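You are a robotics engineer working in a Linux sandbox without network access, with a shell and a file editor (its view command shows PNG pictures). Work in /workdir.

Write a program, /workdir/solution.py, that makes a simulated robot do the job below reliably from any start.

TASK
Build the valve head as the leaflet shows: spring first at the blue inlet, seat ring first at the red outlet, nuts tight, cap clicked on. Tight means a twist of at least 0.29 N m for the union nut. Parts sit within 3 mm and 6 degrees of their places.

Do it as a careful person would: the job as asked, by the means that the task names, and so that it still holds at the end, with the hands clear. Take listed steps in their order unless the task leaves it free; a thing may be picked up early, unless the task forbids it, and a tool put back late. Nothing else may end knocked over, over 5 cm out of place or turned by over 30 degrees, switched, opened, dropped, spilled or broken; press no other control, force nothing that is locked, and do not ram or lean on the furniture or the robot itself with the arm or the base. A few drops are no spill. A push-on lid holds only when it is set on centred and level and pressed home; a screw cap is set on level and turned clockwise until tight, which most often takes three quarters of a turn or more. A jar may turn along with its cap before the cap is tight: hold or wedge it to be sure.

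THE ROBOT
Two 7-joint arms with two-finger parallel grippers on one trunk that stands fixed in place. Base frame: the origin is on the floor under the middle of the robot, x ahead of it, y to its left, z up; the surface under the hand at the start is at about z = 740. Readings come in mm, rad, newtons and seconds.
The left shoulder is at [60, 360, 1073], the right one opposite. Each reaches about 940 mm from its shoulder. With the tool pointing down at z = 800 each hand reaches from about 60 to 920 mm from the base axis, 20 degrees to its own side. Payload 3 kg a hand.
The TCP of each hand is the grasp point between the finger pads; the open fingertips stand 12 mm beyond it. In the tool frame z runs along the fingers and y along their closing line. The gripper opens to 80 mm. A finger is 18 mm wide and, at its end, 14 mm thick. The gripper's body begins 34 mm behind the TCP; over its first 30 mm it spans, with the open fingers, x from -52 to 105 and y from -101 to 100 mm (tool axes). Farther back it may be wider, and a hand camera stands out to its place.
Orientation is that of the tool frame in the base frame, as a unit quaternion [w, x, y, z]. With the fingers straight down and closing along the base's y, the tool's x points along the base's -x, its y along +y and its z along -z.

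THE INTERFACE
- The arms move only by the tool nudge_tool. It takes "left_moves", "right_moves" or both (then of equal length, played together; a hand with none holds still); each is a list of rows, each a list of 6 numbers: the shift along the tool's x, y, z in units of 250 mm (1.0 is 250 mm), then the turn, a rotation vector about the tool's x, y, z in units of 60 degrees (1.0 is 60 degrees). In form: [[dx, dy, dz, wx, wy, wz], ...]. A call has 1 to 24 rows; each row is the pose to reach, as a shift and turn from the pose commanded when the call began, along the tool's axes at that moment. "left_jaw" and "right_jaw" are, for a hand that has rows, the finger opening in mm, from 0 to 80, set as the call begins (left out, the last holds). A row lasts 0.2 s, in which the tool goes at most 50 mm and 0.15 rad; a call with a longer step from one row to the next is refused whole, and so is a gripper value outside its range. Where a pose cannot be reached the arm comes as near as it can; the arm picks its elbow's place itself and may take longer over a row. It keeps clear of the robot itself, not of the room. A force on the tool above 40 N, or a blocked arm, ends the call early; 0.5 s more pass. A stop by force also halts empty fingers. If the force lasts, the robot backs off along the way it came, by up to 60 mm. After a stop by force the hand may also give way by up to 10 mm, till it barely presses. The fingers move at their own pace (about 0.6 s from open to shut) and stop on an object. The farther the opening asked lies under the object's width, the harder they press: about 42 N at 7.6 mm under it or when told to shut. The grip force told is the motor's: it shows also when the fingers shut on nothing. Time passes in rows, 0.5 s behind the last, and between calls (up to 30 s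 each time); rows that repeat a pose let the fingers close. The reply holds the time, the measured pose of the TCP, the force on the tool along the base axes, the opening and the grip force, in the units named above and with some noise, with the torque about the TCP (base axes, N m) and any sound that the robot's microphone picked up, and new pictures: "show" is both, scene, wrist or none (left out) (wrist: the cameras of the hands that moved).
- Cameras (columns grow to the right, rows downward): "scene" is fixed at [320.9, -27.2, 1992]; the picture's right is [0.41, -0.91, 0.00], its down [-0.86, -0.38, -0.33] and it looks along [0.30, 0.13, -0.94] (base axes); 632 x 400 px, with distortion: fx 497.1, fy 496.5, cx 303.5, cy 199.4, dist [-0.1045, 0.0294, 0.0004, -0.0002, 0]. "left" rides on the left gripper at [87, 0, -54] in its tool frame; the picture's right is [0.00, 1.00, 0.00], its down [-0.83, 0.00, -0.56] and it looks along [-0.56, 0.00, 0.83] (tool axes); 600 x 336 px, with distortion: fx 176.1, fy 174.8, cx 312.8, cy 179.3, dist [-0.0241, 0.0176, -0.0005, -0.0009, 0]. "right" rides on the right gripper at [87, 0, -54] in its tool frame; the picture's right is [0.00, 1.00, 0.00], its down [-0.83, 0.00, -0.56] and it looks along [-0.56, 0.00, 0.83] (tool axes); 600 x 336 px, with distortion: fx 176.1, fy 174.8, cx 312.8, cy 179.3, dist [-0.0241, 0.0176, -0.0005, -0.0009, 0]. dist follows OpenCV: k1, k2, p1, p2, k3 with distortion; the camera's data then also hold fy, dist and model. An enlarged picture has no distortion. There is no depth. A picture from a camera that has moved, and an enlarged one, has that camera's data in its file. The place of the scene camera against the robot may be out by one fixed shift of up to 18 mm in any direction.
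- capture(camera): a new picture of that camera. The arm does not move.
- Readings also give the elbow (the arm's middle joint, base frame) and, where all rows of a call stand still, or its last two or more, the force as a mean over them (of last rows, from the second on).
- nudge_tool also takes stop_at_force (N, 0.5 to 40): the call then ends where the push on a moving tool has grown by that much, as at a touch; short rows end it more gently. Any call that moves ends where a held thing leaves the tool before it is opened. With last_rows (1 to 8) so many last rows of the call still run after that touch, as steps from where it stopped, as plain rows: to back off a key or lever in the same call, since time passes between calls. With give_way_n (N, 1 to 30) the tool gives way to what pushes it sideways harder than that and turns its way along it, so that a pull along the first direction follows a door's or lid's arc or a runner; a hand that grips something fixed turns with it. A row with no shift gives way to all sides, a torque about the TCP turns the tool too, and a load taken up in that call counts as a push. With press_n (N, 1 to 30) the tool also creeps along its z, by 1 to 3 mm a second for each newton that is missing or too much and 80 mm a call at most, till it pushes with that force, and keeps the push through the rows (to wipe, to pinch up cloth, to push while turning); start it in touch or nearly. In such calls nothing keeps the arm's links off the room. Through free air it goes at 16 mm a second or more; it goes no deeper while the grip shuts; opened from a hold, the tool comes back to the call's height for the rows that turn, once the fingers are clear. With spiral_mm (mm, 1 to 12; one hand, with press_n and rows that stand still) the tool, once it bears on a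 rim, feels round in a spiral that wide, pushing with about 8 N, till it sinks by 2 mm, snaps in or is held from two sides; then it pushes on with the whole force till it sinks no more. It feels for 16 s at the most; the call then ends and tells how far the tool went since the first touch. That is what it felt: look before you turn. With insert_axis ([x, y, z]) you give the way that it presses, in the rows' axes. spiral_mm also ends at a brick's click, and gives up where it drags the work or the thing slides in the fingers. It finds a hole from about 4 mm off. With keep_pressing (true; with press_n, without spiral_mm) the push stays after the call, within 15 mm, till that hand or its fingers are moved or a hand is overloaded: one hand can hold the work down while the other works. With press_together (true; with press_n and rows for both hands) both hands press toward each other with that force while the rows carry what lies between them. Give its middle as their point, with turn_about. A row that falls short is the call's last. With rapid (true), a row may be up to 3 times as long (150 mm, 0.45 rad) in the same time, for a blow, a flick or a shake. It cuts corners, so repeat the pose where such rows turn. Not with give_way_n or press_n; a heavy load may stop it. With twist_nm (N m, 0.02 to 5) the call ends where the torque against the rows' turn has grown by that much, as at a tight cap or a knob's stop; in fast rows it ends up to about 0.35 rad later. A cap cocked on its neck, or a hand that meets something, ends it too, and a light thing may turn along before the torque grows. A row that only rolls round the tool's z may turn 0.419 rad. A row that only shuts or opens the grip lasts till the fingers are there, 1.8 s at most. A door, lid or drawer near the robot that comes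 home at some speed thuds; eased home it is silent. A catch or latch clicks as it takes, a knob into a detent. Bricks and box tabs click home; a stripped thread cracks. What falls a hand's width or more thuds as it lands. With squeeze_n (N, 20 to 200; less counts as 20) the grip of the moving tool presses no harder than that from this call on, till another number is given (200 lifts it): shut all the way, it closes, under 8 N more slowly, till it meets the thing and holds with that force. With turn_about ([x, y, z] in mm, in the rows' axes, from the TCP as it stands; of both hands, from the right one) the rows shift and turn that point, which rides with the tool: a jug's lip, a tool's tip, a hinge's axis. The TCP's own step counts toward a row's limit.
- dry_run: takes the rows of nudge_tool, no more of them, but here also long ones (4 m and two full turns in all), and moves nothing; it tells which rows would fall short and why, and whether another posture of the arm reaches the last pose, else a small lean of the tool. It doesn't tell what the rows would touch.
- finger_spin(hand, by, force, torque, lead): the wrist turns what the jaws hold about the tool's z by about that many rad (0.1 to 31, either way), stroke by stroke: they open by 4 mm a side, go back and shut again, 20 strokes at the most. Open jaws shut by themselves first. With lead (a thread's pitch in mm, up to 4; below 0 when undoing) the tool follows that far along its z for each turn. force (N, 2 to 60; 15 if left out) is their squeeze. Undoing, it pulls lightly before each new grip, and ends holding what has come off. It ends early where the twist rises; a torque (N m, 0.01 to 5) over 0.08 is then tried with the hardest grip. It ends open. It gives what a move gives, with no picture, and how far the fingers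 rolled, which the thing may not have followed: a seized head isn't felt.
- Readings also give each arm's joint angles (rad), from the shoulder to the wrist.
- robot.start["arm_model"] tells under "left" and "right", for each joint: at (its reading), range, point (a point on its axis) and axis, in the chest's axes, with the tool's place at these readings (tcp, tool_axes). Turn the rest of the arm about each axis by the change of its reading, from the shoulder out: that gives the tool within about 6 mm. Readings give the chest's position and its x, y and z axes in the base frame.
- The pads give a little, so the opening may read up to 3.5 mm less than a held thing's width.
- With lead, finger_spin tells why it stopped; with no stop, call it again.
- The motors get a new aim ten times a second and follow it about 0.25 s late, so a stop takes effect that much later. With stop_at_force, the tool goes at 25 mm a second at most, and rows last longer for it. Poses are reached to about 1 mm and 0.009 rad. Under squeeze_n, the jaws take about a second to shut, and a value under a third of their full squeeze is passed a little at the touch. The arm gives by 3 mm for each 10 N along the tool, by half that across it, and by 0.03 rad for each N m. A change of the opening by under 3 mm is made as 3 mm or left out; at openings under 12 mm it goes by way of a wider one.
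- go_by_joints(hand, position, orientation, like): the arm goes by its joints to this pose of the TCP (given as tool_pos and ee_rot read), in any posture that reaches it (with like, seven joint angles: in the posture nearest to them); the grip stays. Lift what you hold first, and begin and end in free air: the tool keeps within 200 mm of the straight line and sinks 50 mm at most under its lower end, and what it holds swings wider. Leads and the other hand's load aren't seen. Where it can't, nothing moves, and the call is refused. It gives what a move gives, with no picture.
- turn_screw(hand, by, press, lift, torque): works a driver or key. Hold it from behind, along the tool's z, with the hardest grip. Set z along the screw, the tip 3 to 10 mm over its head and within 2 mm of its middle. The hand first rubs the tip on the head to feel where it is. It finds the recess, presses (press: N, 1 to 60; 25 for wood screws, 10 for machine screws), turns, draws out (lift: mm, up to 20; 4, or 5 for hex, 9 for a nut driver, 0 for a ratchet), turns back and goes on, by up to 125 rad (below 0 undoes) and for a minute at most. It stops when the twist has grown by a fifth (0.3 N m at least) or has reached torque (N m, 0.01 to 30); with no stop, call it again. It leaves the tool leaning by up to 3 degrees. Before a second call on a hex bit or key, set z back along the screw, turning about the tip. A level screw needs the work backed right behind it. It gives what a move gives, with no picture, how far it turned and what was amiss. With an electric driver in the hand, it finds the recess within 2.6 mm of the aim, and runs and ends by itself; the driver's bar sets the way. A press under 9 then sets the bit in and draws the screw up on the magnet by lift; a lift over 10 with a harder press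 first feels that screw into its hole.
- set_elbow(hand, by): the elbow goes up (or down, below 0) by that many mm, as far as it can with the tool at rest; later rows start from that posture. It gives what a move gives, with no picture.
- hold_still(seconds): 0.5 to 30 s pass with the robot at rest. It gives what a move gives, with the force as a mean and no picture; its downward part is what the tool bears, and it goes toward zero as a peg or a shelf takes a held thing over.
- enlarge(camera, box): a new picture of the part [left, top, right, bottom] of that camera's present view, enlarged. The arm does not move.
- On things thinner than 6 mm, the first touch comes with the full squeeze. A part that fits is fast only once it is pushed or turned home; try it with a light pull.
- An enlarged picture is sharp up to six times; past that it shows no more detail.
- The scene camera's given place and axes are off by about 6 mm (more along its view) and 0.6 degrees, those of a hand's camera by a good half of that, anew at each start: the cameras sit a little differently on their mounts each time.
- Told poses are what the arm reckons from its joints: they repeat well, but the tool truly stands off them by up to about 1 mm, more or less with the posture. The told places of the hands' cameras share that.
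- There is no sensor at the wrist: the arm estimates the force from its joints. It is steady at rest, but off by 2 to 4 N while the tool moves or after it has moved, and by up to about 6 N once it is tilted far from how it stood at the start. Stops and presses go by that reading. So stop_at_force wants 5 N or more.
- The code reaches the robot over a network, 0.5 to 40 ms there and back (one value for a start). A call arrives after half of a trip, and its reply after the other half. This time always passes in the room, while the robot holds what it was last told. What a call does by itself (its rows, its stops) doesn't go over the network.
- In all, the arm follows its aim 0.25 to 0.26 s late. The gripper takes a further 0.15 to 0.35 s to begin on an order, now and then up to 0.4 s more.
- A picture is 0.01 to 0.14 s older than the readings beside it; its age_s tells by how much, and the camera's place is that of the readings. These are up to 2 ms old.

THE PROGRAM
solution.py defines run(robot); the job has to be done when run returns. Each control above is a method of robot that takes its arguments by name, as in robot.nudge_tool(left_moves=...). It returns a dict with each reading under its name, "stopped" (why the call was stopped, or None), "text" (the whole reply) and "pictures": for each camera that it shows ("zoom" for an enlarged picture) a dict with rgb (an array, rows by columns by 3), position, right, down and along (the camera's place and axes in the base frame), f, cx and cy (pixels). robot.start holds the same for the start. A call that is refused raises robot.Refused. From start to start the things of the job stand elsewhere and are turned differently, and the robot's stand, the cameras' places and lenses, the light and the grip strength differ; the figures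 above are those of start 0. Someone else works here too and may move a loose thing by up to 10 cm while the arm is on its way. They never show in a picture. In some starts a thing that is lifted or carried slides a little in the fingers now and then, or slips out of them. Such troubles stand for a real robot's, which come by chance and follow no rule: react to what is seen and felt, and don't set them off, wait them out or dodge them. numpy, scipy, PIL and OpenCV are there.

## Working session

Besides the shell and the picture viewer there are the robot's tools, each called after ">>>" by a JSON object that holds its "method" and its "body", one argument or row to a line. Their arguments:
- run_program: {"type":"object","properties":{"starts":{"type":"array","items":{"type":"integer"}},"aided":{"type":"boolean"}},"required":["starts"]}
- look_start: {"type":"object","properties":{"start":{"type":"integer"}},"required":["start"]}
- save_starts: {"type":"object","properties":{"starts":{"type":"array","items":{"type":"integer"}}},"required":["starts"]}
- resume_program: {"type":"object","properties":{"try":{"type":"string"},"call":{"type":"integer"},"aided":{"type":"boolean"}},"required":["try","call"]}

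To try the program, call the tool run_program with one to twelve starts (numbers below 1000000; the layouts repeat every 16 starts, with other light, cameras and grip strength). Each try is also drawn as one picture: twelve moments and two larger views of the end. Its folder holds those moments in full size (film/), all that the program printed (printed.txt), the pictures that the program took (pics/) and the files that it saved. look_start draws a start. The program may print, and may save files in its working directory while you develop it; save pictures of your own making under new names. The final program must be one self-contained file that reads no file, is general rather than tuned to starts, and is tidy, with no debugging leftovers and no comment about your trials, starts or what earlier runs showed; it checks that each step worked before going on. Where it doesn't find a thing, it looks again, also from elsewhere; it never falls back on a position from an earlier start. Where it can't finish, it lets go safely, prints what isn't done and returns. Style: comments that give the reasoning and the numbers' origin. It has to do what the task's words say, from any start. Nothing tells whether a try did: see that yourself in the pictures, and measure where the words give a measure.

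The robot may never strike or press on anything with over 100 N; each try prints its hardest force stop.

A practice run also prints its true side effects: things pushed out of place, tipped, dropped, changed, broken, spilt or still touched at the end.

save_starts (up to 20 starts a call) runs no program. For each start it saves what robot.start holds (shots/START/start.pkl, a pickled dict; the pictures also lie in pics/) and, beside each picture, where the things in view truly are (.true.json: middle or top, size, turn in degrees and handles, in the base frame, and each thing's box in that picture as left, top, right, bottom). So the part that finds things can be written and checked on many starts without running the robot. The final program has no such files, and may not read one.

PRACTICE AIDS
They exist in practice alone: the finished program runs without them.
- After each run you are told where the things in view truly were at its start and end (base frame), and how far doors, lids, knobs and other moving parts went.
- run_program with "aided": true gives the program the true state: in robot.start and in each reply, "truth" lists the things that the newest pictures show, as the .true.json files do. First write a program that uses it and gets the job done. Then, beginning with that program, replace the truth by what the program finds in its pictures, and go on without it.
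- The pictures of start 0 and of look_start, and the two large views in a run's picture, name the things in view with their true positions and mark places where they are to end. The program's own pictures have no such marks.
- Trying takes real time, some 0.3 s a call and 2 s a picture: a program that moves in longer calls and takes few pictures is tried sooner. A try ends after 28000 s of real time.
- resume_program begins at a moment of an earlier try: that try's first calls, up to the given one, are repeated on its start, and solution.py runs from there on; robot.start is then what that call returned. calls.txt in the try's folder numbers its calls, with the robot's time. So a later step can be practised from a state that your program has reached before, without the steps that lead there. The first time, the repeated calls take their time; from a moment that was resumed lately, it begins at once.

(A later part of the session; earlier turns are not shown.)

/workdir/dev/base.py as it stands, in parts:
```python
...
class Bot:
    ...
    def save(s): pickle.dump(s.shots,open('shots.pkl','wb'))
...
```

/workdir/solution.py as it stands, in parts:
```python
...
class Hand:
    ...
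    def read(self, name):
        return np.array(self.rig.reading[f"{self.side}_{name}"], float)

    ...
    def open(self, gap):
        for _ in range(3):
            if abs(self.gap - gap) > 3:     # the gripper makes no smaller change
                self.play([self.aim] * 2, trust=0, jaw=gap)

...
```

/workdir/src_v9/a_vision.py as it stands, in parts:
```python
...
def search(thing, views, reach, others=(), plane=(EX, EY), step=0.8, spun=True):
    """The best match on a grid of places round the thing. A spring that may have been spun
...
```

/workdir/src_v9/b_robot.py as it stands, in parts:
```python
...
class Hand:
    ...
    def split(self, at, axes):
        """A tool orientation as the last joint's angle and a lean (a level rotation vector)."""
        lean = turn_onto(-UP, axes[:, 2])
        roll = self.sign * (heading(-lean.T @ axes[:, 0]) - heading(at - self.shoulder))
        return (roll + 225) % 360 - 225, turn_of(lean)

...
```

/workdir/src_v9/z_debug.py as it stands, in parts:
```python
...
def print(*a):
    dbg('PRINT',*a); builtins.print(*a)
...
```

```bash
cd /workdir; grep -n -i -E "truth|debug|dbg|open\(['\"]|pickle|\bruns?\b|\btrial|\bstarts\b|earlier|practice|TODO|print\(" solution.py | cut -c1-170; python -m pyflakes solution.py 2>&1 | head; awk 'length>120{print FNR}' solution.py; python -c "import ast;ast.parse(open('solution.py').read())"; cp solution.py final_v2.py; md5sum solution.py
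```

```text
456:            trials = dice.multivariate_normal(middle, spread, 40 * len(moves))
457:            best = trials[np.argsort(-matcher.scores(trials @ moves, blur))[:len(trials) // 7]]
581:    # arm, and runs from -209 to 119 degrees. Paths are laid in that angle so as never to wrap.
642:        """Run through the poses; False if the move was stopped or a pose was out of reach.
874:        """It runs along the bench, and shows as a white strip of its size with mat all round."""
939:        least = 0.33 if shape is GASKET else 0.4        # edge-on, its lines run into each other
1690:        """Run the nut down in strokes, then tighten it in small steps with the twist read at rest.
1692:        The thread (2 mm pitch) runs freely for three turns, and the twist then grows by about
1885:                print(f"Trying again: {mishap}.")
1895:                print(f"Trying again: {mishap}.")
1904:    def run(self):
1911:            print("The valve head is built.")
1913:            print(f"Giving up: {failure}. Not done:",
1918:def run(robot):
1919:    Job(robot).run()
python3.13: No module named pyflakes
55f3e65804a256ed97a950e83f14e890  solution.py
```

```bash
cd /workdir; sed -n 171,609p src/d_job.py
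```

```text
    def landmark(self, stack):
        """What shows best where a port is: its rim, or the nut that covers that."""
        return next((thing for thing in stack if thing.shape is NUT), stack[0])

    def sight_port(self):
        """Pictures of the nearer port from all sides, from near and far, and with the tool leaning."""
        hand = self.hand
        mark = min(map(self.landmark, self.bench.stacks.values()), key=lambda thing: norm(thing.at - hand.shoulder))
        sights = []
        for yaw, pitch, distance, slant in ((0, 0, 230, 20), (0, 0, 130, 8), (70, 0, 140, 35), (0, 20, 150, 25),
                                            (0, -20, 150, 42), (-70, 0, 140, 35), (0, 0, 140, 35)):
            axes = posture(heading(mark.at - hand.shoulder) + yaw, pitch)
            if self.attains(viewpoint(mark.top, axes, distance, slant), axes):
                sights.append(self.view(mark.top, axes, distance, slant, 42))
        return mark, sights

    def calibrate(self, mark, sights, height_doubt):
        """Find the camera's error on its mount that makes all the sights agree on the mark's top."""
        hand = self.hand
        for _ in range(2):
            seen = []
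            for view in sights:
                view.correct(hand.mount)
                others, ray = self.bench.neighbours(mark), unit(mark.top - view.eye)
                match = refine(search(mark, [view], 14, others), [view], shifts(4 * ray), others)
                if match.score > 0.45:
                    seen.append((view, (match.top - view.eye) @ view.axes))
            if len(seen) < 4:
                raise Mishap("the port doesn't show well enough to calibrate the camera")

            def errors(x):
                # Doubts: the mount as told; a sight 0.25 mm across the ray and 1 mm along it.
                errors = [x[:3] / 3.5, x[3:6] / 0.35, [(x[8] - mark.top[2]) / height_doubt]]
                for view, own in seen:
                    view.correct(x[:6])
                    error = (x[6:] - view.eye) @ view.axes - own
                    errors.append((error - 0.75 * (error @ unit(own)) * unit(own)) / 0.25)
                return np.concatenate(errors)

            x = least_squares(errors, np.r_[hand.mount, mark.top], loss="soft_l1", f_scale=2).x
            hand.mount, hand.calibrated = x[:6], True
            stack = next(stack for stack in self.bench.stacks.values() if mark in stack)
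            self.bench.shift(stack, (x[6:] - mark.top) * [1, 1, height_doubt > 1])

    def touch(self, port):
        """Set both fingertips on the port's rim: a picture tells heights less well than that."""
        hand, axes = self.hand, self.hand.aim[1]
        self.travel(port.top + UP * (TIP + 10), axes, jaw=27)
        if hand.feel(port.top + UP * (TIP - 8), step=1.5, force=6):
            raise Mishap("the fingertips found no rim on the port")
        self.bench.top = hand.at[2] - TIP - PORT.height
        for stack in self.bench.stacks.values():
            stack[0].at[2] = self.bench.top + PORT.height / 2

    def employ(self, hand):
        """Take up work with that hand, calibrating its camera the first time."""
        self.use(hand)
        if not hand.calibrated:
            self.calibrate(*self.sight_port(), 0.15)

    def hunt(self, shape, near, reach):
        """Look at a place from three sides for a part that may have fallen over, or onto something."""
        hand, target = self.hand, level(near) + UP * (self.bench.top + 20)
        self.looks += 1
        bearing = heading(target - hand.shoulder) + 25 * (self.looks % 3 - 1)
        sides = ((60, 0, 25), (0, 0, 2), (-60, 0, 25), (0, 0, 42), (-30, 0, 42), (30, 0, 42),
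                 (0, 22, 20), (-25, 18, 40), (25, 18, 40), (0, 25, 42))
        poses = [(posture(bearing + yaw, pitch), distance, slant)
                 for distance in (150 + 1.5 * reach, 290) for yaw, pitch, slant in sides]
        poses = [pose for pose in poses if self.attains(viewpoint(target, *pose), pose[0])][:3]
        views = [self.view(target, *pose, reach + 30) for pose in poses]
        thing = self.bench.identify(shape, target, reach, views) if len(views) > 1 else None
        if thing:
            thing = self.bench.standing(shape, thing.at) if self.bench.stands(thing) else thing
            thing.certain = True
            self.bench.note(thing)
        return thing

    def doubt(self, thing):
        """Look for a listed part anew from close by."""
        self.bench.loose.remove(thing)
        if not self.hunt(thing.shape, thing.at, 24):
            self.forget(thing.shape, thing.at)
            self.mistaken.append(thing)

    def locate(self, shape):
        """The nearest part of that shape. If none is listed, survey the bench again, then hunt at what
        is new on the mat, where the part went missing and round the body; then the same with the other arm."""
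        bench = self.bench
        for hand in (None, self.main, *self.hands[::-1], *self.hands[::-1]):
            if hand:
                self.employ(hand)
                views = self.survey()
                self.take_stock(views)
                ports = [stack[0].at for stack in bench.stacks.values()]
                trail = self.trails.get(shape, ports[0])
                places = [(at, 28) for at in sorted(bench.strays(views), key=lambda at: norm(at - trail))[:3]]
                places += [(at, 58) for at in sorted(ports, key=lambda at: norm(at - trail))]
                places += [(trail, 50)] * all(norm(level(at - trail)) > 40 for at in ports)
                for near, reach in places:
                    if bench.listed(shape) or self.hunt(shape, near, reach):
                        break
            if bench.listed(shape):
                return min(bench.listed(shape), key=lambda thing: norm(thing.at - self.hand.at))
        raise Failure(f"no {shape.name} is to be seen")

    def forget(self, shape, at):
        """A part has gone missing there: strike all of its shape off the list, so that they are sought anew."""
        self.trails[shape] = at
        self.bench.loose = [thing for thing in self.bench.loose if thing.shape is not shape]

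    # ------------------------------------------------------------ picking up

    def grip_at(self, hand, thing, axes):
        """The grip with these axes, and a cost for what it lacks."""
        shape = thing.shape
        if thing.tilt > 50:
            # One that has fallen over is taken round its middle (the nozzle where it is still
            # thick), or as little higher as keeps the fingertips off the ground.
            at, y = thing.foot + min(shape.height / 2, 23) * thing.axis, axes[:, 1]
            gap = max(HOLDS[shape].width + 12, 2 * shape.radius + 6)
            swept = at + np.vstack([fingers(gap), fingers(HOLDS[shape].width)]) @ axes.T
            rise = max((self.bench.ground(swept, 3) - swept[:, 2]).max() + 1.5, 0) / (1 - y[2] ** 2)
            return Grip(hand, at + rise * (UP - y * y[2]), axes, gap), 3 * max(rise - 7, 0) ** 2 + 20 * abs(y[2])
        if shape is not GASKET:
            at = thing.foot + HOLDS[shape].tips * thing.axis - TIP * axes[:, 2]
            askew = abs(axes[2, 1]) * (thing.tilt <= 3)     # then one finger comes lower than the other
            return Grip(hand, at + 10 * askew * UP, axes, HOLDS[shape].width + 22), 200 * askew
        # A gasket is 4 mm thick, and pops out from under fingertips that take in less than 3 of them
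        # on its lower side. Rails and cups stand in their way, so places a little aside are tried too.
        aside = np.array(list(itertools.product(range(-7, 8), range(-4, 5, 2), [0])))
        tips = thing.at + aside @ axes.T
        swept = tips[:, None] + STROKE @ axes.T
        droop = shape.radius * abs(thing.axis @ axes[:, 1])
        depth = np.minimum((swept[..., 2] - self.bench.ground(swept, 1.2)).min(1) - 0.4, droop + 3)
        tips -= depth[:, None] * UP
        costs = (6 * np.maximum(droop + 2.5 - depth, 0) ** 2 + 1.5 * droop + 0.7 * abs(aside[:, 1])
                 + (((thing.at - tips) @ axes[:, 0]) / 4) ** 4)
        return Grip(hand, tips[costs.argmin()] - TIP * axes[:, 2], axes, 45), costs.min()

    @staticmethod
    def postures(thing):
        """The tool's axes worth trying. A part that lies is taken across its axis, if need be from
        a little aside. If it leans, the closing line leans with it, as far as there is room for that.
        A tall one that stands may be taken with the closing line aslant, to reach into a narrow corner."""
        if 50 < thing.tilt < 130:
            return [turn(roll * thing.axis) @ posture(heading(thing.axis) + flip, pitch)
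                    for roll, flip, pitch in itertools.product(range(-24, 25, 8), (0, 180), PITCHES)]
        level_ones = [posture(yaw, pitch) for pitch, yaw in itertools.product(PITCHES, range(-180, 180, 10))]
        if thing.tilt > 3:
            return [turn_onto(axes[:, 1], unit(axes[:, 1] - share * thing.axis * (thing.axis @ axes[:, 1]))) @ axes
                    for axes, share in itertools.product(level_ones, (0, 0.6, 1))]
        slants = (0, 15, -15, 25, -25) if thing.shape in (TAIL, NOZZLE) else (0,)
        return [axes @ turn(slant * EX) for axes, slant in itertools.product(level_ones, slants)]

    def plan(self, thing):
        """The best grip: within reach, with room round the hand, and if it can be, ready to insert."""
        bench = self.bench
        solid = [bench.heights(margin, 0, thing) for margin in (2, 6, 10, 16)]
        unknown = bench.heights(6, 70, thing)
        options = []
        for hand, axes in itertools.product(self.hands, self.postures(thing)):
            at = thing.at - 8 * axes[:, 2]
            if hand.reaches(at, axes) and hand.reaches(at + 70 * UP, axes) and abs(axes[2, 1]) < 0.6:
                direct = angle(axes[:, 2], -UP) < 0.5 and hand is self.main and thing.tilt < 6
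                cost = 8 * (not direct) + 8 * (hand is not self.main) + 7 * (hand is not self.hand)
                cost += 0.2 * angle(axes[:, 2], -UP) + 0.012 * norm(turn_of(axes @ hand.axes.T))
                cost += 0.006 * abs(hand.split(at, axes)[0])
                cost += 6 * sum(norm(turn_of(axes @ bad.axes.T)) < 25 for bad in self.bad_grips)
                # The tilt that is left when the hand has leant as far as it can to stand the part up.
                left = min(angle(posture(0, lean) @ axes.T @ thing.axis, UP) for lean in (*LEANS, 0))
                cost += 0.7 * max(left - 24, 0)
                options.append((cost, hand, axes))
        best = 200, None        # a grip that lacks more would hardly take hold
        for cost, hand, axes in sorted(options, key=lambda option: option[0]):
            if cost >= best[0]:
                break
            grip, lack = self.grip_at(hand, thing, axes)
            points = hand.placed(grip.at, axes, np.vstack([HULL, fingers(grip.gap)]) - UP)
            met = [bench.overlap(heights, points) > 0 for heights in (*solid, unknown)]
            eye = grip.at + 55 * UP + axes @ CAMERA
            hidden = bench.overlap(solid[1], np.linspace(thing.at, eye, 30)[3:]) > 0
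            cost += lack + np.dot(met, (np.inf if met[0] else 0, 12, 4, 2, 3)) + 5 * hidden
            best = min(best, (cost, grip), key=lambda option: option[0])
        if best[1] is None:
            (self.shove if thing.certain else self.doubt)(thing)
            raise Mishap(f"there was no room to take the {thing.shape.name}")
        return best[1]

    def shove(self, thing):
        """Push a part by 30 to 80 mm with the shut fingers, the way that leaves it the most room."""
        bench, tool, tips = self.bench, np.vstack([HULL, fingers(0)]), fingers(0)[fingers(0)[:, 2] == TIP]
        narrow, wide, room = bench.heights(0, 0, thing), bench.heights(2, 0, thing), bench.room(thing)
        skin = thing.placed(thing.shape.outline(300 * UP)[0])
        options = []
        for hand, bearing, yaw, pitch, aside in itertools.product(self.hands, range(0, 360, 15), range(0, 360, 90),
                                                                  (0, 20, -20, -35), (0, 8, -8)):
            way, axes = toward(bearing), posture(bearing + yaw, pitch)
            pads = (tips - TIP * UP) @ axes.T
            behind = ((skin - thing.at) @ way).min() - (pads @ way).max() - 5
            start = (thing.at + behind * way + aside * np.cross(UP, way) - TIP * axes[:, 2]
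                     - UP * (pads[:, 2].min() + thing.extent[1] / 2))
            if not hand.reaches(start + 40 * UP, axes):
                continue
            steps, points = np.outer(np.arange(0, 81, 10), way), hand.placed(start, axes, tool)
            rises = np.maximum.accumulate([max(bench.overlap(wide, points + step) + 1, 0) for step in steps])
            low = rises < 0.8 * thing.extent[1]
            if low.sum() > 3 and hand.reaches(start + steps[low][-1], axes):
                step, rise, path = steps[low][-1], rises[low][-1], skin + steps[low, None]
                cost = (600 * (narrow[bench.cell(path)] > path[..., 2] + 4).mean() + abs(pitch) / 4 + abs(aside)
                        + rise - min(room[bench.cell(thing.at + step)], 60) + 10 * (hand is not self.hand)
                        + 30 * sum(norm(level(bad.at - start)) < 20 for bad in self.bad_grips))
                options.append((cost, Grip(hand, start + rise * UP, axes, 0), step))
        if not options:
            raise Failure(f"the {thing.shape.name} lies where the fingers can't get at it")
        _, push, step = min(options, key=lambda option: option[0])
        self.bad_grips.append(push)
        self.employ(push.hand)
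        self.travel(push.at + 40 * UP, push.axes, jaw=0)
        if self.hand.feel(push.at, step=3):
            self.hand.feel(push.at + step, step=3)
            self.hand.move(self.hand.aim[0] - 4 * unit(step))
        self.forget(thing.shape, thing.at + step)

    def examine(self, thing):
        """Look at a loose part from close by and put its place right."""
        hand, bench, shape, others = self.hand, self.bench, thing.shape, self.bench.neighbours(thing)
        views = [hand.look(thing.at, thing.extent[0] + 22)]
        if shape is not GASKET and bench.stands(thing):
            match = refine(search(thing, views, 14, others), views, (), others)
        else:
            # It may lean on something, at a height that only a second look from the side can tell.
            guesses = [thing] + [Thing(shape, thing.at, axes) for axes in lies(shape)[:7] if shape is GASKET]
            match = max((search(guess, views, 14, others) for guess in guesses), key=lambda match: match.score)
            leans = turns(*6 * match.axes.T[:2]) * (shape is not BALL)
            freedoms = leans + shifts(4 * unit(match.at - views[0].eye))
            match = refine(match, views, freedoms, others)
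            if match.score > 0.4:
                axes = [posture(heading(-hand.axes[:, 0]) + yaw, pitch)
                        for pitch in (0, 20, -30) for yaw in (-50, 50, -90, 90, 0, -135, 135, 180)]
                poses = [(viewpoint(match.at, r, 145, slant), r) for r in axes for slant in (33, 44)]
                pose = next((pose for pose in poses if self.attains(*pose) and angle(
                    pose[0] + pose[1] @ CAMERA - match.at, views[0].eye - match.at) > 24), None)
                if pose:
                    self.travel(*pose)
                    views.append(hand.look(match.at, match.extent[0] + 22))
                match = refine(match, views, freedoms, others)
            if shape is GASKET:
                # Where that has it within 2 mm of resting on something, it does rest there.
                underside = match.placed(np.vstack([circle(r, -2, 48)[0] for r in (12.5, 15, 17.5)]))
                afloat = (underside[:, 2] - bench.ground(underside, 0)).min()
                if abs(afloat) < 2:
                    match.at[2] -= afloat
                    match = refine(match, views, turns(EX, EY), others)
        likely = match.score > 0.5 and colour_share(match, views[0], others) > 0.25
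        if not (likely or thing.certain and match.score > 0.35):
            self.bad_grips.append(Grip(hand, *hand.aim, hand.gap))
            self.doubt(thing)
            raise Mishap(f"the {shape.name} is not where and as it was thought to be")
        thing.at, thing.axes = match.at, match.axes
        if shape is CAP and abs(thing.axis[2]) > 0.98 and shows_mouth(thing, views[0]) != (thing.tilt > 90):
            thing.axes = thing.axes @ turn(180 * EX)

    def pick(self, shape):
        thing = self.locate(shape)
        grip = self.plan(thing)
        for _ in range(3):
            self.employ(grip.hand)
            self.travel(grip.at + 55 * UP, grip.axes, jaw=grip.gap)
            self.examine(thing)
            before, grip = grip, self.plan(thing)
            if grip.hand is before.hand:
                break
        hand, bench = self.hand, self.bench
        if shape is GASKET or norm(turn_of(grip.axes @ before.axes.T)) > 1 or norm(grip.at - before.at) > 8:
            # Look once more from this very posture, in which the arm's small errors cancel.
            self.travel(grip.at + 40 * UP, grip.axes, jaw=grip.gap)
            view, others = hand.look(thing.at, thing.extent[0] + 22), bench.neighbours(thing)
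            match = refine(search(thing, [view], 4, others), [view], (), others)
            thing.at, thing.axes = match.at, match.axes
            if shape is GASKET and bench.rack and RACK.relief(bench.rack.own(thing.at), 25) > 0:
                bench.rack = refine(bench.rack, [view], (), [thing])
            grip = self.grip_at(hand, thing, grip.axes)[0]
        self.bad_grips.append(grip)
        hand.move(level(grip.at) + UP * hand.aim[0][2], grip.axes)
        if hand.feel(grip.at + 10 * UP, step=5):
            hand.settle(grip.at + 10 * UP, grip.axes, 0.6 if shape is GASKET else 1.0)
            if hand.feel(grip.at, step=2, force=6) and shape is GASKET:
                hand.settle(grip.at, grip.axes, 0.5)
        if hand.at[2] - grip.at[2] > (1.9 if shape is GASKET else 3):
            self.forget(shape, thing.at)
            raise Mishap(f"the fingers met something above the {shape.name}")
        self.close_on(thing, grip)
        self.bad_grips.pop()

    def unhook(self, gasket):
        """With a cup or a rail's end in its hole a gasket is stiff, and pops out of the fingers if it is
        lifted off that. So it is tipped up on its lower edge, by the 14 degrees that take its upper
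        side over a cup, and drawn that way till it gives."""
        hand, (at, axes) = self.hand, self.hand.aim
        way = max((side * unit(level(axes[:, 0])) for side in (-1, 1)), key=lambda way: (
            20 * way @ gasket.axis + hand.reaches(at, turn(14 * np.cross(UP, way)) @ axes)))
        edge, tip = gasket.at + GASKET.radius * way - 2 * UP, max(14 - gasket.tilt, 0) * np.cross(UP, way)
        hand.play([(edge + turn(share * tip) @ (at - edge) + 3 * share * way + 0.3 * UP, turn(share * tip) @ axes)
                   for share in (0.25, 0.5, 0.75, 1, 1)], trust=0)
        hand.feel(hand.aim[0] + 22 * way + UP, force=15, trust=0)
        hand.play([hand.aim] * 2, trust=0)
        swing = hand.axes @ axes.T
        gasket.at, gasket.axes = hand.at + swing @ (gasket.at - at), swing @ gasket.axes

    def squash(self, gasket, grip):
        """Close on a gasket, which takes 3 N. If it takes more, it is hooked on the rack, or a finger
        has met that: then try a little higher. Tells whether it had to be unhooked."""
        hand = self.hand
        for _ in range(3):
            at = hand.at
            hand.play([hand.aim] * 2, trust=0, jaw=HOLDS[GASKET].width, squeeze_n=20)
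            if hand.read("grip_force") < 6 and norm(hand.at - at) < 1.5:
                return False
            if abs(hand.gap + 1.2 - 2 * GASKET.radius) < 1:     # the pads give by 1.2 mm
                self.unhook(gasket)
                return True
            hand.open(grip.gap)
            hand.settle(at + 0.9 * UP, grip.axes, 0.4)
        raise Mishap("the rack is in the way of the fingers")

    def close_on(self, thing, grip):
        """Shut the fingers, and note how the part sits in them while its height is still known."""
        hand, shape, others = self.hand, thing.shape, self.bench.neighbours(thing)
        unhooked = self.squash(thing, grip) if shape is GASKET else hand.shut(20)
        if abs(hand.gap - HOLDS[shape].width) > 2.2 or hand.read("grip_force") < 1:
            hand.open(grip.gap)
            raise Mishap(f"the fingers did not close on the {shape.name} as they should")
        self.bench.loose.remove(thing)
        # The fingers centre it and square it up along their closing line.
        y = hand.axes[:, 1]
        at, axis = thing.at + y * ((hand.at - thing.at) @ y), unit(thing.axis - y * (thing.axis @ y))
        view = hand.look(at, thing.extent[0] + 12)
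        if shape is GASKET:
            held, freedoms = Thing(OVAL, at, np.c_[np.cross(y, axis), y, axis]), turns(5 * y)
        else:
            held, freedoms = Thing(shape, at, turn_onto(thing.axis, axis) @ thing.axes), ()
        hand.held = refine(search(held, [view], 3, others), [view], freedoms, others)
        hand.load_gap, self.misses = hand.gap, 0
        self.ready = (hand is self.main and angle(hand.axes[:, 2], -UP) < 2 and hand.held.tilt < 6
                      and (not unhooked if shape is GASKET else self.bench.stands(thing)))

    def check_grip(self):
        """Notice a part that has shifted or slipped out. Close to its port, it may well have fallen in."""
        hand = self.hand
        self.ready &= hand.gap > hand.load_gap - 2.5
        if hand.load and (hand.gap < 5 or hand.read("grip_force") < 0.8):
            step, hand.load = self.steps[0], None
            self.forget(step.shape, hand.at)
            self.delivered = norm(level(hand.at - self.due(step).at)) < 50
            raise Mishap(f"the {step.shape.name} slipped out of the fingers")

    def check_load(self):
        """See how the part sits in the fingers now. One picture can't tell a slide along the
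        fingers from one across them, so a part that has slid is no longer ready for the port."""
        hand, held = self.hand, self.hand.held
        view = hand.look(held.at, held.extent[0] + 14)
        y = hand.axes[:, 1]
        plane = unit(np.cross(y, held.at - view.eye)), 0.3 * y
        freedoms = turns(5 * y) * (held.shape is not BALL)
        match = refine(search(held, [view], 7, plane=plane, spun=False), [view], freedoms, plane=plane)
        lean = angle(match.axis, -hand.axes[:, 2]) - 5 * (held.shape in (SPRING, OVAL))     # these show it less well
        if abs((match.at - held.at) @ plane[0]) > (3 if held.shape is BALL else 1.1) or lean > 3.5:
            hand.held, self.ready = match, False
        else:
            hand.held = Thing(held.shape, held.at + y * ((match.at - held.at) @ y) / 2, held.axes)

    def rise(self, axes):
        """How high the TCP is when the load rests on the mat, or the fingertips are just off it."""
        load = self.hand.load
        lowest = Thing(load.shape, axes @ load.at, axes @ load.axes)
        return max(lowest.extent[1] - lowest.at[2], 1.2 - (fingers(60) @ axes[2]).min())

    def free_places(self, pitch, leans):
        """Bare places on the mat that the main hand reaches, the best first. With each come the pose
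        that sets the load down there and the axes to look from; there is also room for the `leans`."""
        hand, bench, room = self.hand, self.bench, self.bench.room()
        ports = np.mean([stack[0].at for stack in bench.stacks.values()], axis=0)
        # Nearer is better, but not at the cost of room for the fingers and, by the ports, the hand.
        # Where the part has been set down before, it has not got a good grip, so another place is tried.
        costs = (bench.distance(hand.at) + 6 * np.maximum(55 - room, 0) + 6 * np.maximum(140 - bench.distance(ports), 0)
                 + 150 * sum(bench.distance(at) < 60 for at in self.stopovers)
                 + 1e4 * ((bench.distance(self.main.shoulder) > 740) | (room < 30)))
        heights, outline = bench.heights(14, 0), np.vstack([HULL, fingers(60)])
        # The hand is to turn little, and to point away from the shoulder if it leans.
        outward = unit(level(hand.at - hand.shoulder))
        yaws = sorted(range(-180, 180, 10),
                      key=lambda yaw: -toward(yaw + 90) @ hand.axes[:, 1] - 2 * posture(yaw, pitch)[:, 2] @ outward)
        for _ in range(150):
            spot = np.r_[bench.places.reshape(-1, 2)[costs.argmin()], bench.top]
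            costs[bench.distance(spot) < 20] = np.inf
            for yaw in yaws:
                axes, upright = posture(yaw, pitch), posture(yaw, max(pitch, 0))
                poses = [(spot - level(axes @ hand.load.at) + self.rise(axes) * UP, axes),
                         (viewpoint(spot, upright, 130, 28), upright),
                         *((spot + 17 * UP, posture(yaw, lean)) for lean in leans)]
                if all(hand.reaches(*pose) and bench.overlap(heights, hand.placed(*pose, outline)) < 1
                       for pose in poses):
                    yield spot, poses[0], upright
                    costs[bench.distance(spot) < 60] = np.inf
                    break

    def vacant(self, spot, axes):
        """Whether a fresh picture shows bare mat round the spot."""
        radius = self.hand.held.extent[0] + 12
        view = self.view(spot, axes, 130, 28, radius + 10)
        points = np.vstack([spot + circle(r, 0, 30)[0] for r in np.arange(3, radius, 4)])
        points = points[view.unhidden(points, [self.hand.held])]
        return len(points) == 0 or view.sample(view.paint("mat"), points[None]).mean() > 0.8

    def set_down(self):
        """Stand the load upright on free mat, where the main hand can take it from straight above.

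        One that had fallen over is turned up as far as the hand can lean, and tips the last 35
        degrees by itself. If that isn't enough, it is laid where the hand can lean both ways."""
        hand, bench, shape = self.hand, self.bench, self.steps[0].shape
        self.travel(hand.aim[0] + 15 * UP, hand.aim[1])
        self.check_load()
        tilts = {pitch: angle(posture(0, pitch) @ hand.load.axis, UP) for pitch in range(-62, 36)
                 if self.rise(posture(0, pitch)) + (HULL @ posture(0, pitch)[2]).min() > 1.5}
        least = min(tilts.values())
        wanted = 95 if 35 < least < 90 else 0
        # Leaning by more than 52 degrees is hard on the arm's reach, and is left for when much is gained.
        pitch = min(tilts, key=lambda pitch: (tilts[pitch] - wanted) ** 2 / 60 + max(-52 - pitch, 0))
        places = itertools.islice(self.free_places(pitch, LEANS if least > 35 else (0,)), 4)
        at, axes = next((pose for spot, pose, upright in places if self.vacant(spot, upright)), (None, None))
        if at is None:
            self.take_stock(self.survey())
            raise Mishap("there is no free place on the mat")
        self.stopovers.append(at)
        self.travel(at + 25 * UP, axes)
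        hand.feel(at + 6 * UP, step=5)
        hand.feel(at - 0.3 * UP, step=3, force=6)
        self.check_grip()
```

>>> {"method": "run_program", "body": {
  "starts": [1700,1701,1702,1703,1704,1705]
}}

```text
start 1700: the program ran to its end; ended at 1191 s after 791 calls; force stops 0; side effects: none; picture: runs/061_start1700/film.png
truly, at the start (base frame, mm): valve head body middle [487.0, 2.0, 773.0], turned -52.0 degrees; valve spring middle [586.0, 154.0, 750.0], turned -104.0 degrees; valve ball middle [690.0, 179.0, 751.0], turned -96.0 degrees; seat ring middle [639.0, 59.0, 746.0], turned 155.0 degrees; red gasket middle [737.0, 112.0, 756.0], turned -90.0 degrees; seat ring middle [658.0, 205.0, 746.0], turned -130.0 degrees; valve ball middle [616.0, -37.0, 751.0], turned -165.0 degrees; valve spring middle [511.0, 298.0, 750.0], turned -88.0 degrees; red gasket middle [742.0, -14.0, 752.0], turned -88.0 degrees; barbed hose tail middle [805.0, 69.0, 762.0], turned 51.0 degrees; filling nozzle middle [729.0, 341.0, 767.0], turned -129.0 degrees; union nut middle [584.0, 431.0, 749.0], turned 99.0 degrees; union nut middle [583.0, 347.0, 749.0], turned -160.0 degrees; nozzle cap middle [654.0, 262.0, 750.0], turned -61.0 degrees; coil nut middle [642.0, -207.0, 746.0], turned -90.0 degrees; coil nut middle [717.0, -207.0, 746.0], turned -90.0 degrees
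truly, at the end (base frame, mm): valve head body middle [486.0, 2.0, 773.0], turned -53.0 degrees; valve spring middle [453.0, 34.0, 764.0], turned -101.0 degrees; valve ball middle [509.0, -39.0, 773.0], turned -104.0 degrees; seat ring middle [453.0, 34.0, 793.0], turned 156.0 degrees; red gasket middle [508.0, -39.0, 802.0], turned -53.0 degrees; seat ring middle [509.0, -39.0, 760.0], turned -102.0 degrees; valve ball middle [453.0, 34.0, 781.0], turned -167.0 degrees; valve spring middle [508.0, -38.0, 789.0], turned -89.0 degrees; red gasket middle [453.0, 34.0, 802.0], turned -29.0 degrees; barbed hose tail middle [453.0, 34.0, 827.0], turned 18.0 degrees; filling nozzle middle [508.0, -39.0, 831.0], turned -132.0 degrees; union nut middle [453.0, 35.0, 807.0], turned 19.0 degrees; union nut middle [508.0, -39.0, 807.0], turned -117.0 degrees; nozzle cap middle [508.0, -39.0, 853.0], turned -64.0 degrees; coil nut middle [567.0, -207.0, 746.0], turned -90.0 degrees; blue valve middle [692.0, -367.0, 773.0], turned -90.0 degrees
Trying again: the seat ring is not where and as it was thought to be.
Trying again: there was no room to take the gasket.
Trying again: the cap did not go into the red port.
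The valve head is built.

start 1701: the program ran to its end; ended at 1254 s after 848 calls; force stops 0; side effects: none; picture: runs/061_start1701/film.png
truly, at the start (base frame, mm): valve head body middle [555.0, -24.0, 773.0], turned 3.0 degrees; valve spring middle [602.0, 164.0, 750.0], turned -54.0 degrees; valve ball middle [446.0, 28.0, 751.0], turned 71.0 degrees; seat ring middle [512.0, 86.0, 746.0], turned -95.0 degrees; red gasket middle [737.0, 112.0, 756.0], turned -90.0 degrees; seat ring middle [634.0, 284.0, 746.0], turned -102.0 degrees; valve ball middle [802.0, 96.0, 751.0], turned 47.0 degrees; valve spring middle [571.0, 296.0, 750.0], turned 77.0 degrees; red gasket middle [723.0, 52.0, 755.0], turned -91.0 degrees; barbed hose tail middle [756.0, 225.0, 762.0], turned 159.0 degrees; filling nozzle middle [745.0, 305.0, 767.0], turned -110.0 degrees; union nut middle [557.0, 414.0, 749.0], turned -90.0 degrees; union nut middle [673.0, 420.0, 749.0], turned -90.0 degrees; nozzle cap middle [725.0, 436.0, 750.0], turned -95.0 degrees; coil nut middle [567.0, -207.0, 746.0], turned -90.0 degrees
truly, at the end (base frame, mm): valve head body middle [555.0, -24.0, 773.0], turned 2.0 degrees; valve spring middle [510.0, -33.0, 764.0], turned 99.0 degrees; valve ball middle [510.0, -33.0, 781.0], turned -116.0 degrees; seat ring middle [601.0, -30.0, 760.0], turned 138.0 degrees; red gasket middle [601.0, -29.0, 802.0], turned 154.0 degrees; seat ring middle [510.0, -33.0, 793.0], turned 50.0 degrees; valve ball middle [601.0, -30.0, 773.0], turned -110.0 degrees; valve spring middle [602.0, -29.0, 789.0], turned -79.0 degrees; red gasket middle [509.0, -33.0, 802.0], turned 159.0 degrees; barbed hose tail middle [510.0, -33.0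, 827.0], turned -58.0 degrees; filling nozzle middle [601.0, -30.0, 831.0], turned 91.0 degrees; union nut middle [601.0, -29.0, 807.0], turned -90.0 degrees; union nut middle [509.0, -33.0, 807.0], turned -112.0 degrees; nozzle cap middle [601.0, -30.0, 853.0], turned 81.0 degrees; coil nut middle [567.0, -207.0, 746.0], turned -90.0 degrees; blue valve middle [692.0, -367.0, 773.0], turned -90.0 degrees
Trying again: the hose tail slipped out of the fingers.
Trying again: the cap slipped out of the fingers.
The valve head is built.

start 1702: the program ran to its end; ended at 1060 s after 720 calls; force stops 0; side effects: none; picture: runs/061_start1702/film.png
truly, at the start (base frame, mm): valve head body middle [446.0, 81.0, 773.0], turned 104.0 degrees; valve spring middle [517.0, 215.0, 750.0], turned -160.0 degrees; valve ball middle [629.0, 18.0, 751.0], turned -168.0 degrees; seat ring middle [691.0, 200.0, 746.0], turned -59.0 degrees; red gasket middle [748.0, 120.0, 756.0], turned -94.0 degrees; seat ring middle [751.0, 193.0, 746.0], turned -122.0 degrees; valve ball middle [635.0, -63.0, 751.0], turned 29.0 degrees; valve spring middle [522.0, 284.0, 750.0], turned -21.0 degrees; red gasket middle [734.0, 49.0, 756.0], turned -93.0 degrees; barbed hose tail middle [760.0, 292.0, 762.0], turned 54.0 degrees; filling nozzle middle [801.0, 49.0, 767.0], turned 104.0 degrees; union nut middle [416.0, 377.0, 749.0], turned -19.0 degrees; union nut middle [637.0, 448.0, 749.0], turned -82.0 degrees; nozzle cap middle [837.0, 435.0, 750.0], turned -155.0 degrees; coil nut middle [567.0, -207.0, 746.0], turned -90.0 degrees; coil nut middle [642.0, -207.0, 746.0], turned -90.0 degrees
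truly, at the end (base frame, mm): valve head body middle [447.0, 81.0, 773.0], turned 103.0 degrees; valve spring middle [464.0, 38.0, 764.0], turned -150.0 degrees; valve ball middle [464.0, 38.0, 781.0], turned -175.0 degrees; seat ring middle [443.0, 128.0, 760.0], turned -88.0 degrees; red gasket middle [443.0, 127.0, 802.0], turned 139.0 degrees; seat ring middle [464.0, 38.0, 793.0], turned -158.0 degrees; valve ball middle [443.0, 128.0, 773.0], turned 8.0 degrees; valve spring middle [443.0, 128.0, 789.0], turned -34.0 degrees; red gasket middle [464.0, 39.0, 802.0], turned 170.0 degrees; barbed hose tail middle [464.0, 39.0, 827.0], turned 27.0 degrees; filling nozzle middle [442.0, 128.0, 831.0], turned 46.0 degrees; union nut middle [443.0, 128.0, 807.0], turned 22.0 degrees; union nut middle [464.0, 38.0, 807.0], turned 177.0 degrees; nozzle cap middle [443.0, 128.0, 854.0], turned 59.0 degrees; coil nut middle [567.0, -207.0, 746.0], turned -90.0 degrees; blue valve middle [692.0, -367.0, 773.0], turned -90.0 degrees
The valve head is built.

start 1703: the program ran to its end; ended at 1092 s after 752 calls; force stops 0; side effects: none; picture: runs/061_start1703/film.png
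truly, at the start (base frame, mm): valve head body middle [568.0, 156.0, 773.0], turned -15.0 degrees; valve spring middle [588.0, 249.0, 750.0], turned 125.0 degrees; valve ball middle [781.0, -32.0, 751.0], turned -171.0 degrees; seat ring middle [690.0, 270.0, 746.0], turned -111.0 degrees; red gasket middle [736.0, 174.0, 756.0], turned -98.0 degrees; seat ring middle [663.0, 335.0, 746.0], turned -55.0 degrees; valve ball middle [648.0, -88.0, 751.0], turned -115.0 degrees; valve spring middle [576.0, 307.0, 750.0], turned 18.0 degrees; red gasket middle [737.0, 104.0, 756.0], turned -90.0 degrees; barbed hose tail middle [624.0, 47.0, 762.0], turned -99.0 degrees; filling nozzle middle [390.0, 177.0, 767.0], turned 22.0 degrees; union nut middle [415.0, 386.0, 749.0], turned -45.0 degrees; union nut middle [675.0, 442.0, 749.0], turned 37.0 degrees; nozzle cap middle [734.0, 345.0, 750.0], turned 3.0 degrees; coil nut middle [567.0, -157.0, 746.0], turned -90.0 degrees; coil nut middle [642.0, -157.0, 746.0], turned -90.0 degrees
truly, at the end (base frame, mm): valve head body middle [569.0, 156.0, 773.0], turned -15.0 degrees; valve spring middle [523.0, 161.0, 764.0], turned -170.0 degrees; valve ball middle [523.0, 161.0, 781.0], turned -165.0 degrees; seat ring middle [612.0, 136.0, 760.0], turned -116.0 degrees; red gasket middle [612.0, 137.0, 802.0], turned -72.0 degrees; seat ring middle [523.0, 161.0, 793.0], turned -60.0 degrees; valve ball middle [612.0, 136.0, 773.0], turned -112.0 degrees; valve spring middle [611.0, 137.0, 789.0], turned 1.0 degrees; red gasket middle [523.0, 161.0, 802.0], turned -67.0 degrees; barbed hose tail middle [523.0, 162.0, 827.0], turned -94.0 degrees; filling nozzle middle [611.0, 137.0, 831.0], turned 25.0 degrees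; union nut middle [523.0, 161.0, 807.0], turned -5.0 degrees; union nut middle [612.0, 137.0, 807.0], turned 78.0 degrees; nozzle cap middle [611.0, 137.0, 853.0], turned -3.0 degrees; coil nut middle [567.0, -157.0, 746.0], turned -90.0 degrees; blue valve middle [692.0, -317.0, 773.0], turned -90.0 degrees
Trying again: the spring has slid in the fingers.
Trying again: the arm was stopped on its way.
The valve head is built.

start 1704: the program ran to its end; ended at 1234 s after 858 calls; force stops 0; side effects: none; picture: runs/061_start1704/film.png
truly, at the start (base frame, mm): valve head body middle [642.0, -50.0, 773.0], turned -10.0 degrees; valve spring middle [618.0, 184.0, 750.0], turned -61.0 degrees; valve ball middle [707.0, 27.0, 751.0], turned 20.0 degrees; seat ring middle [743.0, 217.0, 746.0], turned -69.0 degrees; red gasket middle [837.0, 112.0, 756.0], turned -90.0 degrees; seat ring middle [840.0, 280.0, 746.0], turned 30.0 degrees; valve ball middle [764.0, -40.0, 751.0], turned 94.0 degrees; valve spring middle [669.0, 303.0, 750.0], turned -59.0 degrees; red gasket middle [826.0, 38.0, 753.0], turned -91.0 degrees; barbed hose tail middle [705.0, 121.0, 762.0], turned -119.0 degrees; filling nozzle middle [597.0, 253.0, 767.0], turned 49.0 degrees; union nut middle [490.0, 301.0, 749.0], turned 57.0 degrees; union nut middle [651.0, 420.0, 749.0], turned -23.0 degrees; nozzle cap middle [842.0, 218.0, 750.0], turned -177.0 degrees; coil nut middle [667.0, -207.0, 746.0], turned -90.0 degrees; coil nut middle [742.0, -207.0, 746.0], turned -90.0 degrees
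truly, at the end (base frame, mm): valve head body middle [643.0, -50.0, 773.0], turned -10.0 degrees; valve spring middle [596.0, -50.0, 764.0], turned -126.0 degrees; valve ball middle [687.0, -65.0, 773.0], turned 110.0 degrees; seat ring middle [687.0, -65.0, 760.0], turned -70.0 degrees; red gasket middle [687.0, -66.0, 802.0], turned -9.0 degrees; seat ring middle [596.0, -50.0, 793.0], turned -20.0 degrees; valve ball middle [596.0, -50.0, 781.0], turned 76.0 degrees; valve spring middle [686.0, -65.0, 789.0], turned -60.0 degrees; red gasket middle [596.0, -50.0, 802.0], turned -14.0 degrees; barbed hose tail middle [596.0, -49.0, 827.0], turned -160.0 degrees; filling nozzle middle [686.0, -65.0, 831.0], turned 57.0 degrees; union nut middle [687.0, -65.0, 807.0], turned 104.0 degrees; union nut middle [596.0, -49.0, 807.0], turned -36.0 degrees; nozzle cap middle [686.0, -65.0, 853.0], turned -177.0 degrees; coil nut middle [667.0, -207.0, 746.0], turned -90.0 degrees
Trying again: there was no room to take the gasket.
Trying again: the fingers did not close on the gasket as they should.
Trying again: the nozzle has slid in the fingers.
Trying again: the nozzle has slid in the fingers.
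The valve head is built.

start 1705: the program ran to its end; ended at 1141 s after 764 calls; force stops 0; side effects: none; picture: runs/061_start1705/film.png
truly, at the start (base frame, mm): valve head body middle [527.0, 168.0, 773.0], turned -162.0 degrees; valve spring middle [606.0, 344.0, 750.0], turned 77.0 degrees; valve ball middle [738.0, 341.0, 751.0], turned -45.0 degrees; seat ring middle [648.0, 238.0, 746.0], turned 97.0 degrees; red gasket middle [738.0, 219.0, 756.0], turned -94.0 degrees; seat ring middle [718.0, 288.0, 746.0], turned 66.0 degrees; valve ball middle [504.0, 20.0, 751.0], turned 65.0 degrees; valve spring middle [613.0, 448.0, 750.0], turned -45.0 degrees; red gasket middle [737.0, 119.0, 755.0], turned -88.0 degrees; barbed hose tail middle [649.0, 72.0, 762.0], turned 44.0 degrees; filling nozzle middle [838.0, 512.0, 767.0], turned -117.0 degrees; union nut middle [528.0, 511.0, 749.0], turned -17.0 degrees; union nut middle [737.0, 517.0, 749.0], turned -179.0 degrees; nozzle cap middle [693.0, 418.0, 750.0], turned -72.0 degrees; coil nut middle [567.0, -107.0, 746.0], turned -90.0 degrees; coil nut middle [642.0, -107.0, 746.0], turned -90.0 degrees
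truly, at the end (base frame, mm): valve head body middle [528.0, 168.0, 773.0], turned -162.0 degrees; valve spring middle [569.0, 188.0, 764.0], turned -88.0 degrees; seat ring middle [482.0, 160.0, 760.0], turned -100.0 degrees; red gasket middle [569.0, 188.0, 802.0], turned 145.0 degrees; seat ring middle [570.0, 189.0, 793.0], turned -67.0 degrees; valve ball middle [569.0, 188.0, 781.0], turned -98.0 degrees; valve spring middle [481.0, 160.0, 789.0], turned 111.0 degrees; red gasket middle [481.0, 160.0, 802.0], turned 11.0 degrees; barbed hose tail middle [570.0, 189.0, 827.0], turned -69.0 degrees; filling nozzle middle [483.0, 161.0, 831.0], turned 75.0 degrees; union nut middle [482.0, 160.0, 807.0], turned 155.0 degrees; union nut middle [569.0, 189.0, 807.0], turned -165.0 degrees; nozzle cap middle [483.0, 160.0, 854.0], turned 86.0 degrees; blue valve middle [692.0, -267.0, 773.0], turned -90.0 degrees; coil nut middle [567.0, -107.0, 746.0], turned -90.0 degrees
Trying again: the spring has slid in the fingers.
The valve head is built.
```

```bash
cd /workdir; ls runs/061_start1700; ls runs/061_start1700/pics | tail -3; python - <<'E'
from PIL import Image
import glob
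ims=[]
for s in range(1700,1706):
    f=sorted(glob.glob(f'runs/061_start{s}/pics/*.png'))
    f=[x for x in f if 'zoom' in x] or f
    im=Image.open(f[-1]).convert('RGB'); im=im.resize((520,int(520*im.height/im.width))); ims.append(im)
h=max(i.height for i in ims); W=Image.new('RGB',(1560,2*h))
for k,i in enumerate(ims): W.paste(i,(520*(k%3),h*(k//3)))
W.save('/tmp/t.jpg',quality=88)
E
python - <<'E'
import glob,re
for f in sorted(glob.glob('/workdir/runs/060_*/log.txt')):
    L=open(f).read().split('\n'); out=[]
    for i,l in enumerate(L):
        if l.startswith('> screw'):
            j=next(k for k in range(i+1,len(L)) if L[k].startswith('> '))
            T=[(float(re.search(r'Tz (-?[\d.]+)',x).group(1)),float(re.search(r'gap [\d.]+/(-?[\d.]+)',x).group(1))) for x in L[i:j] if 'Tz' in x]
            out.append([t for t,g in T if g>10][-7:])
    print(f[-18:-8],out)
E
```

```text
calls.txt
film
film.png
pics
printed.txt
solution.py
838_zoom.png
846_zoom.json
846_zoom.pngTraceback (most recent call last):
  File "<stdin>", line 7, in <module>
AttributeError: 'NoneType' object has no attribute 'group'
```

View /tmp/t.jpg

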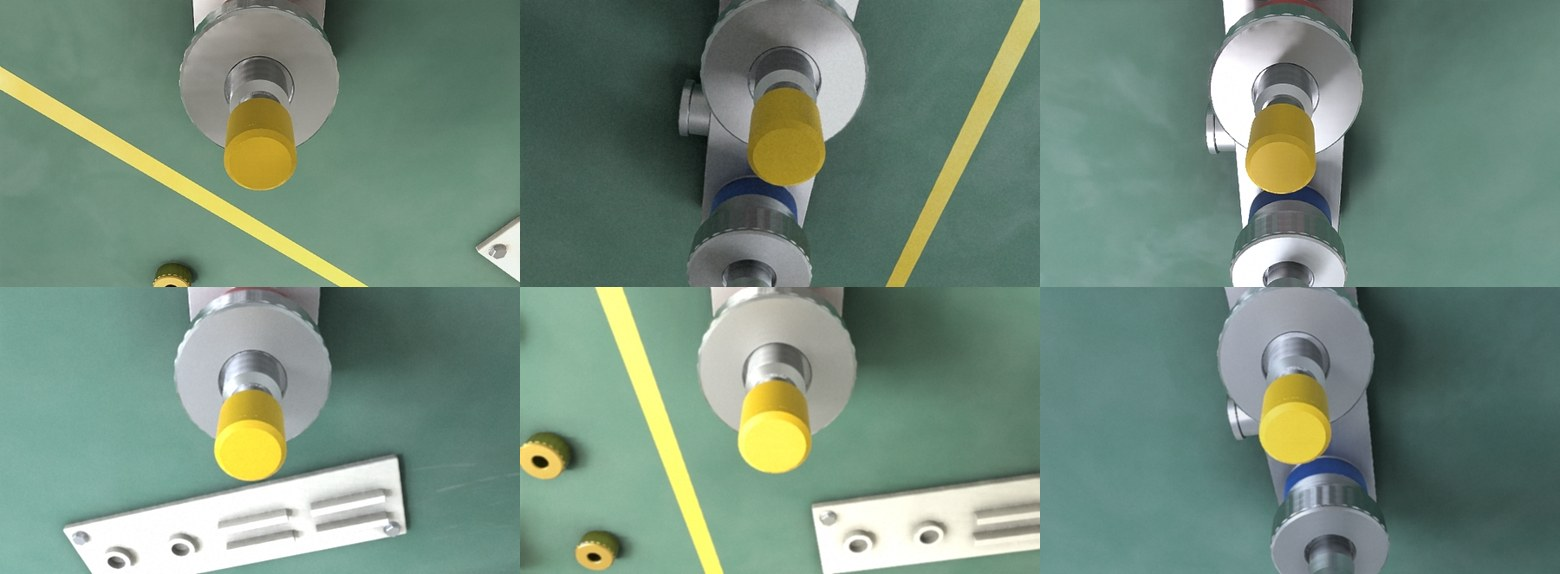

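```bash
cd /workdir; head -c 600 runs/061_start1700/calls.txt; echo; python - <<'E'
import glob,re
for f in sorted(glob.glob('/workdir/runs/060_*/log.txt')):
    L=open(f).read().split('\n'); out=[]
    for i,l in enumerate(L):
        if l.startswith('> screw'):
            j=next(k for k in range(i+1,len(L)) if L[k].startswith('> '))
            M=[re.search(r'gap [\d.]+/(-?[\d.]+).*Tz (-?[\d.]+)',x) for x in L[i:j]]
            out.append([float(m.group(2)) for m in M if m and float(m.group(1))>10][-7:-1])
    print(f[-18:-8],out)
E
```

```text
1 1.6 s go_by_joints
2 3.9 s nudge_tool
3 5.2 s go_by_joints
4 6.1 s nudge_tool
5 8.1 s nudge_tool
6 8.1 s enlarge
7 9.1 s go_by_joints
8 11.5 s nudge_tool
9 12.6 s go_by_joints
10 13.8 s nudge_tool
11 13.8 s enlarge
12 16.2 s nudge_tool
13 17.3 s go_by_joints
14 18.2 s nudge_tool
15 18.3 s enlarge
16 20.6 s nudge_tool
17 22.0 s nudge_tool
18 22.0 s enlarge
19 23.3 s go_by_joints
20 25.6 s nudge_tool
21 26.4 s nudge_tool
22 26.4 s enlarge
23 28.8 s nudge_tool
24 30.1 s nudge_tool
25 30.2 s enlarge
26 31.3 s go_by_joints
27 33.6 s nudge_tool
28 34.9 s go_by_joints
29 36.2 s nudge_tool
30 36.3 s
_start1623 [[0.13, 0.2, 0.45, 0.29, 0.44, 0.72], [0.08, 0.25, 0.29, 0.5, 0.46, 0.78]]
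_start1625 [[0.21, 0.14, 0.1, 0.14, 0.09, 0.29], [0.4, 0.11, -0.09, 0.04, 0.46, 0.42]]
_start1626 [[0.47, 0.44, 0.32, 0.3, 0.49, 0.72], [0.07, 0.11, 0.39, 0.44, 0.63, 0.81]]
_start1627 [[0.1, -0.12, 0.17, 0.09, 0.29, 0.45], [-0.06, -0.23, 0.28, 0.17, 0.53, 0.61]]
_start1628 [[0.18, 0.16, 0.23, 0.05, 0.3, 0.54], [0.08, 0.06, 0.19, 0.31, 0.36, 0.51]]
_start1629 [[-0.04, -0.3, 0.08, 0.2, 0.32, 0.64], [0.09, 0.0, 0.07, 0.11, 0.41, 0.5]]
_start1630 [[-0.18, -0.04, 0.18, 0.2, 0.28, 0.57], [-0.06, -0.03, -0.29, 0.04, 0.32, 0.67]]
```

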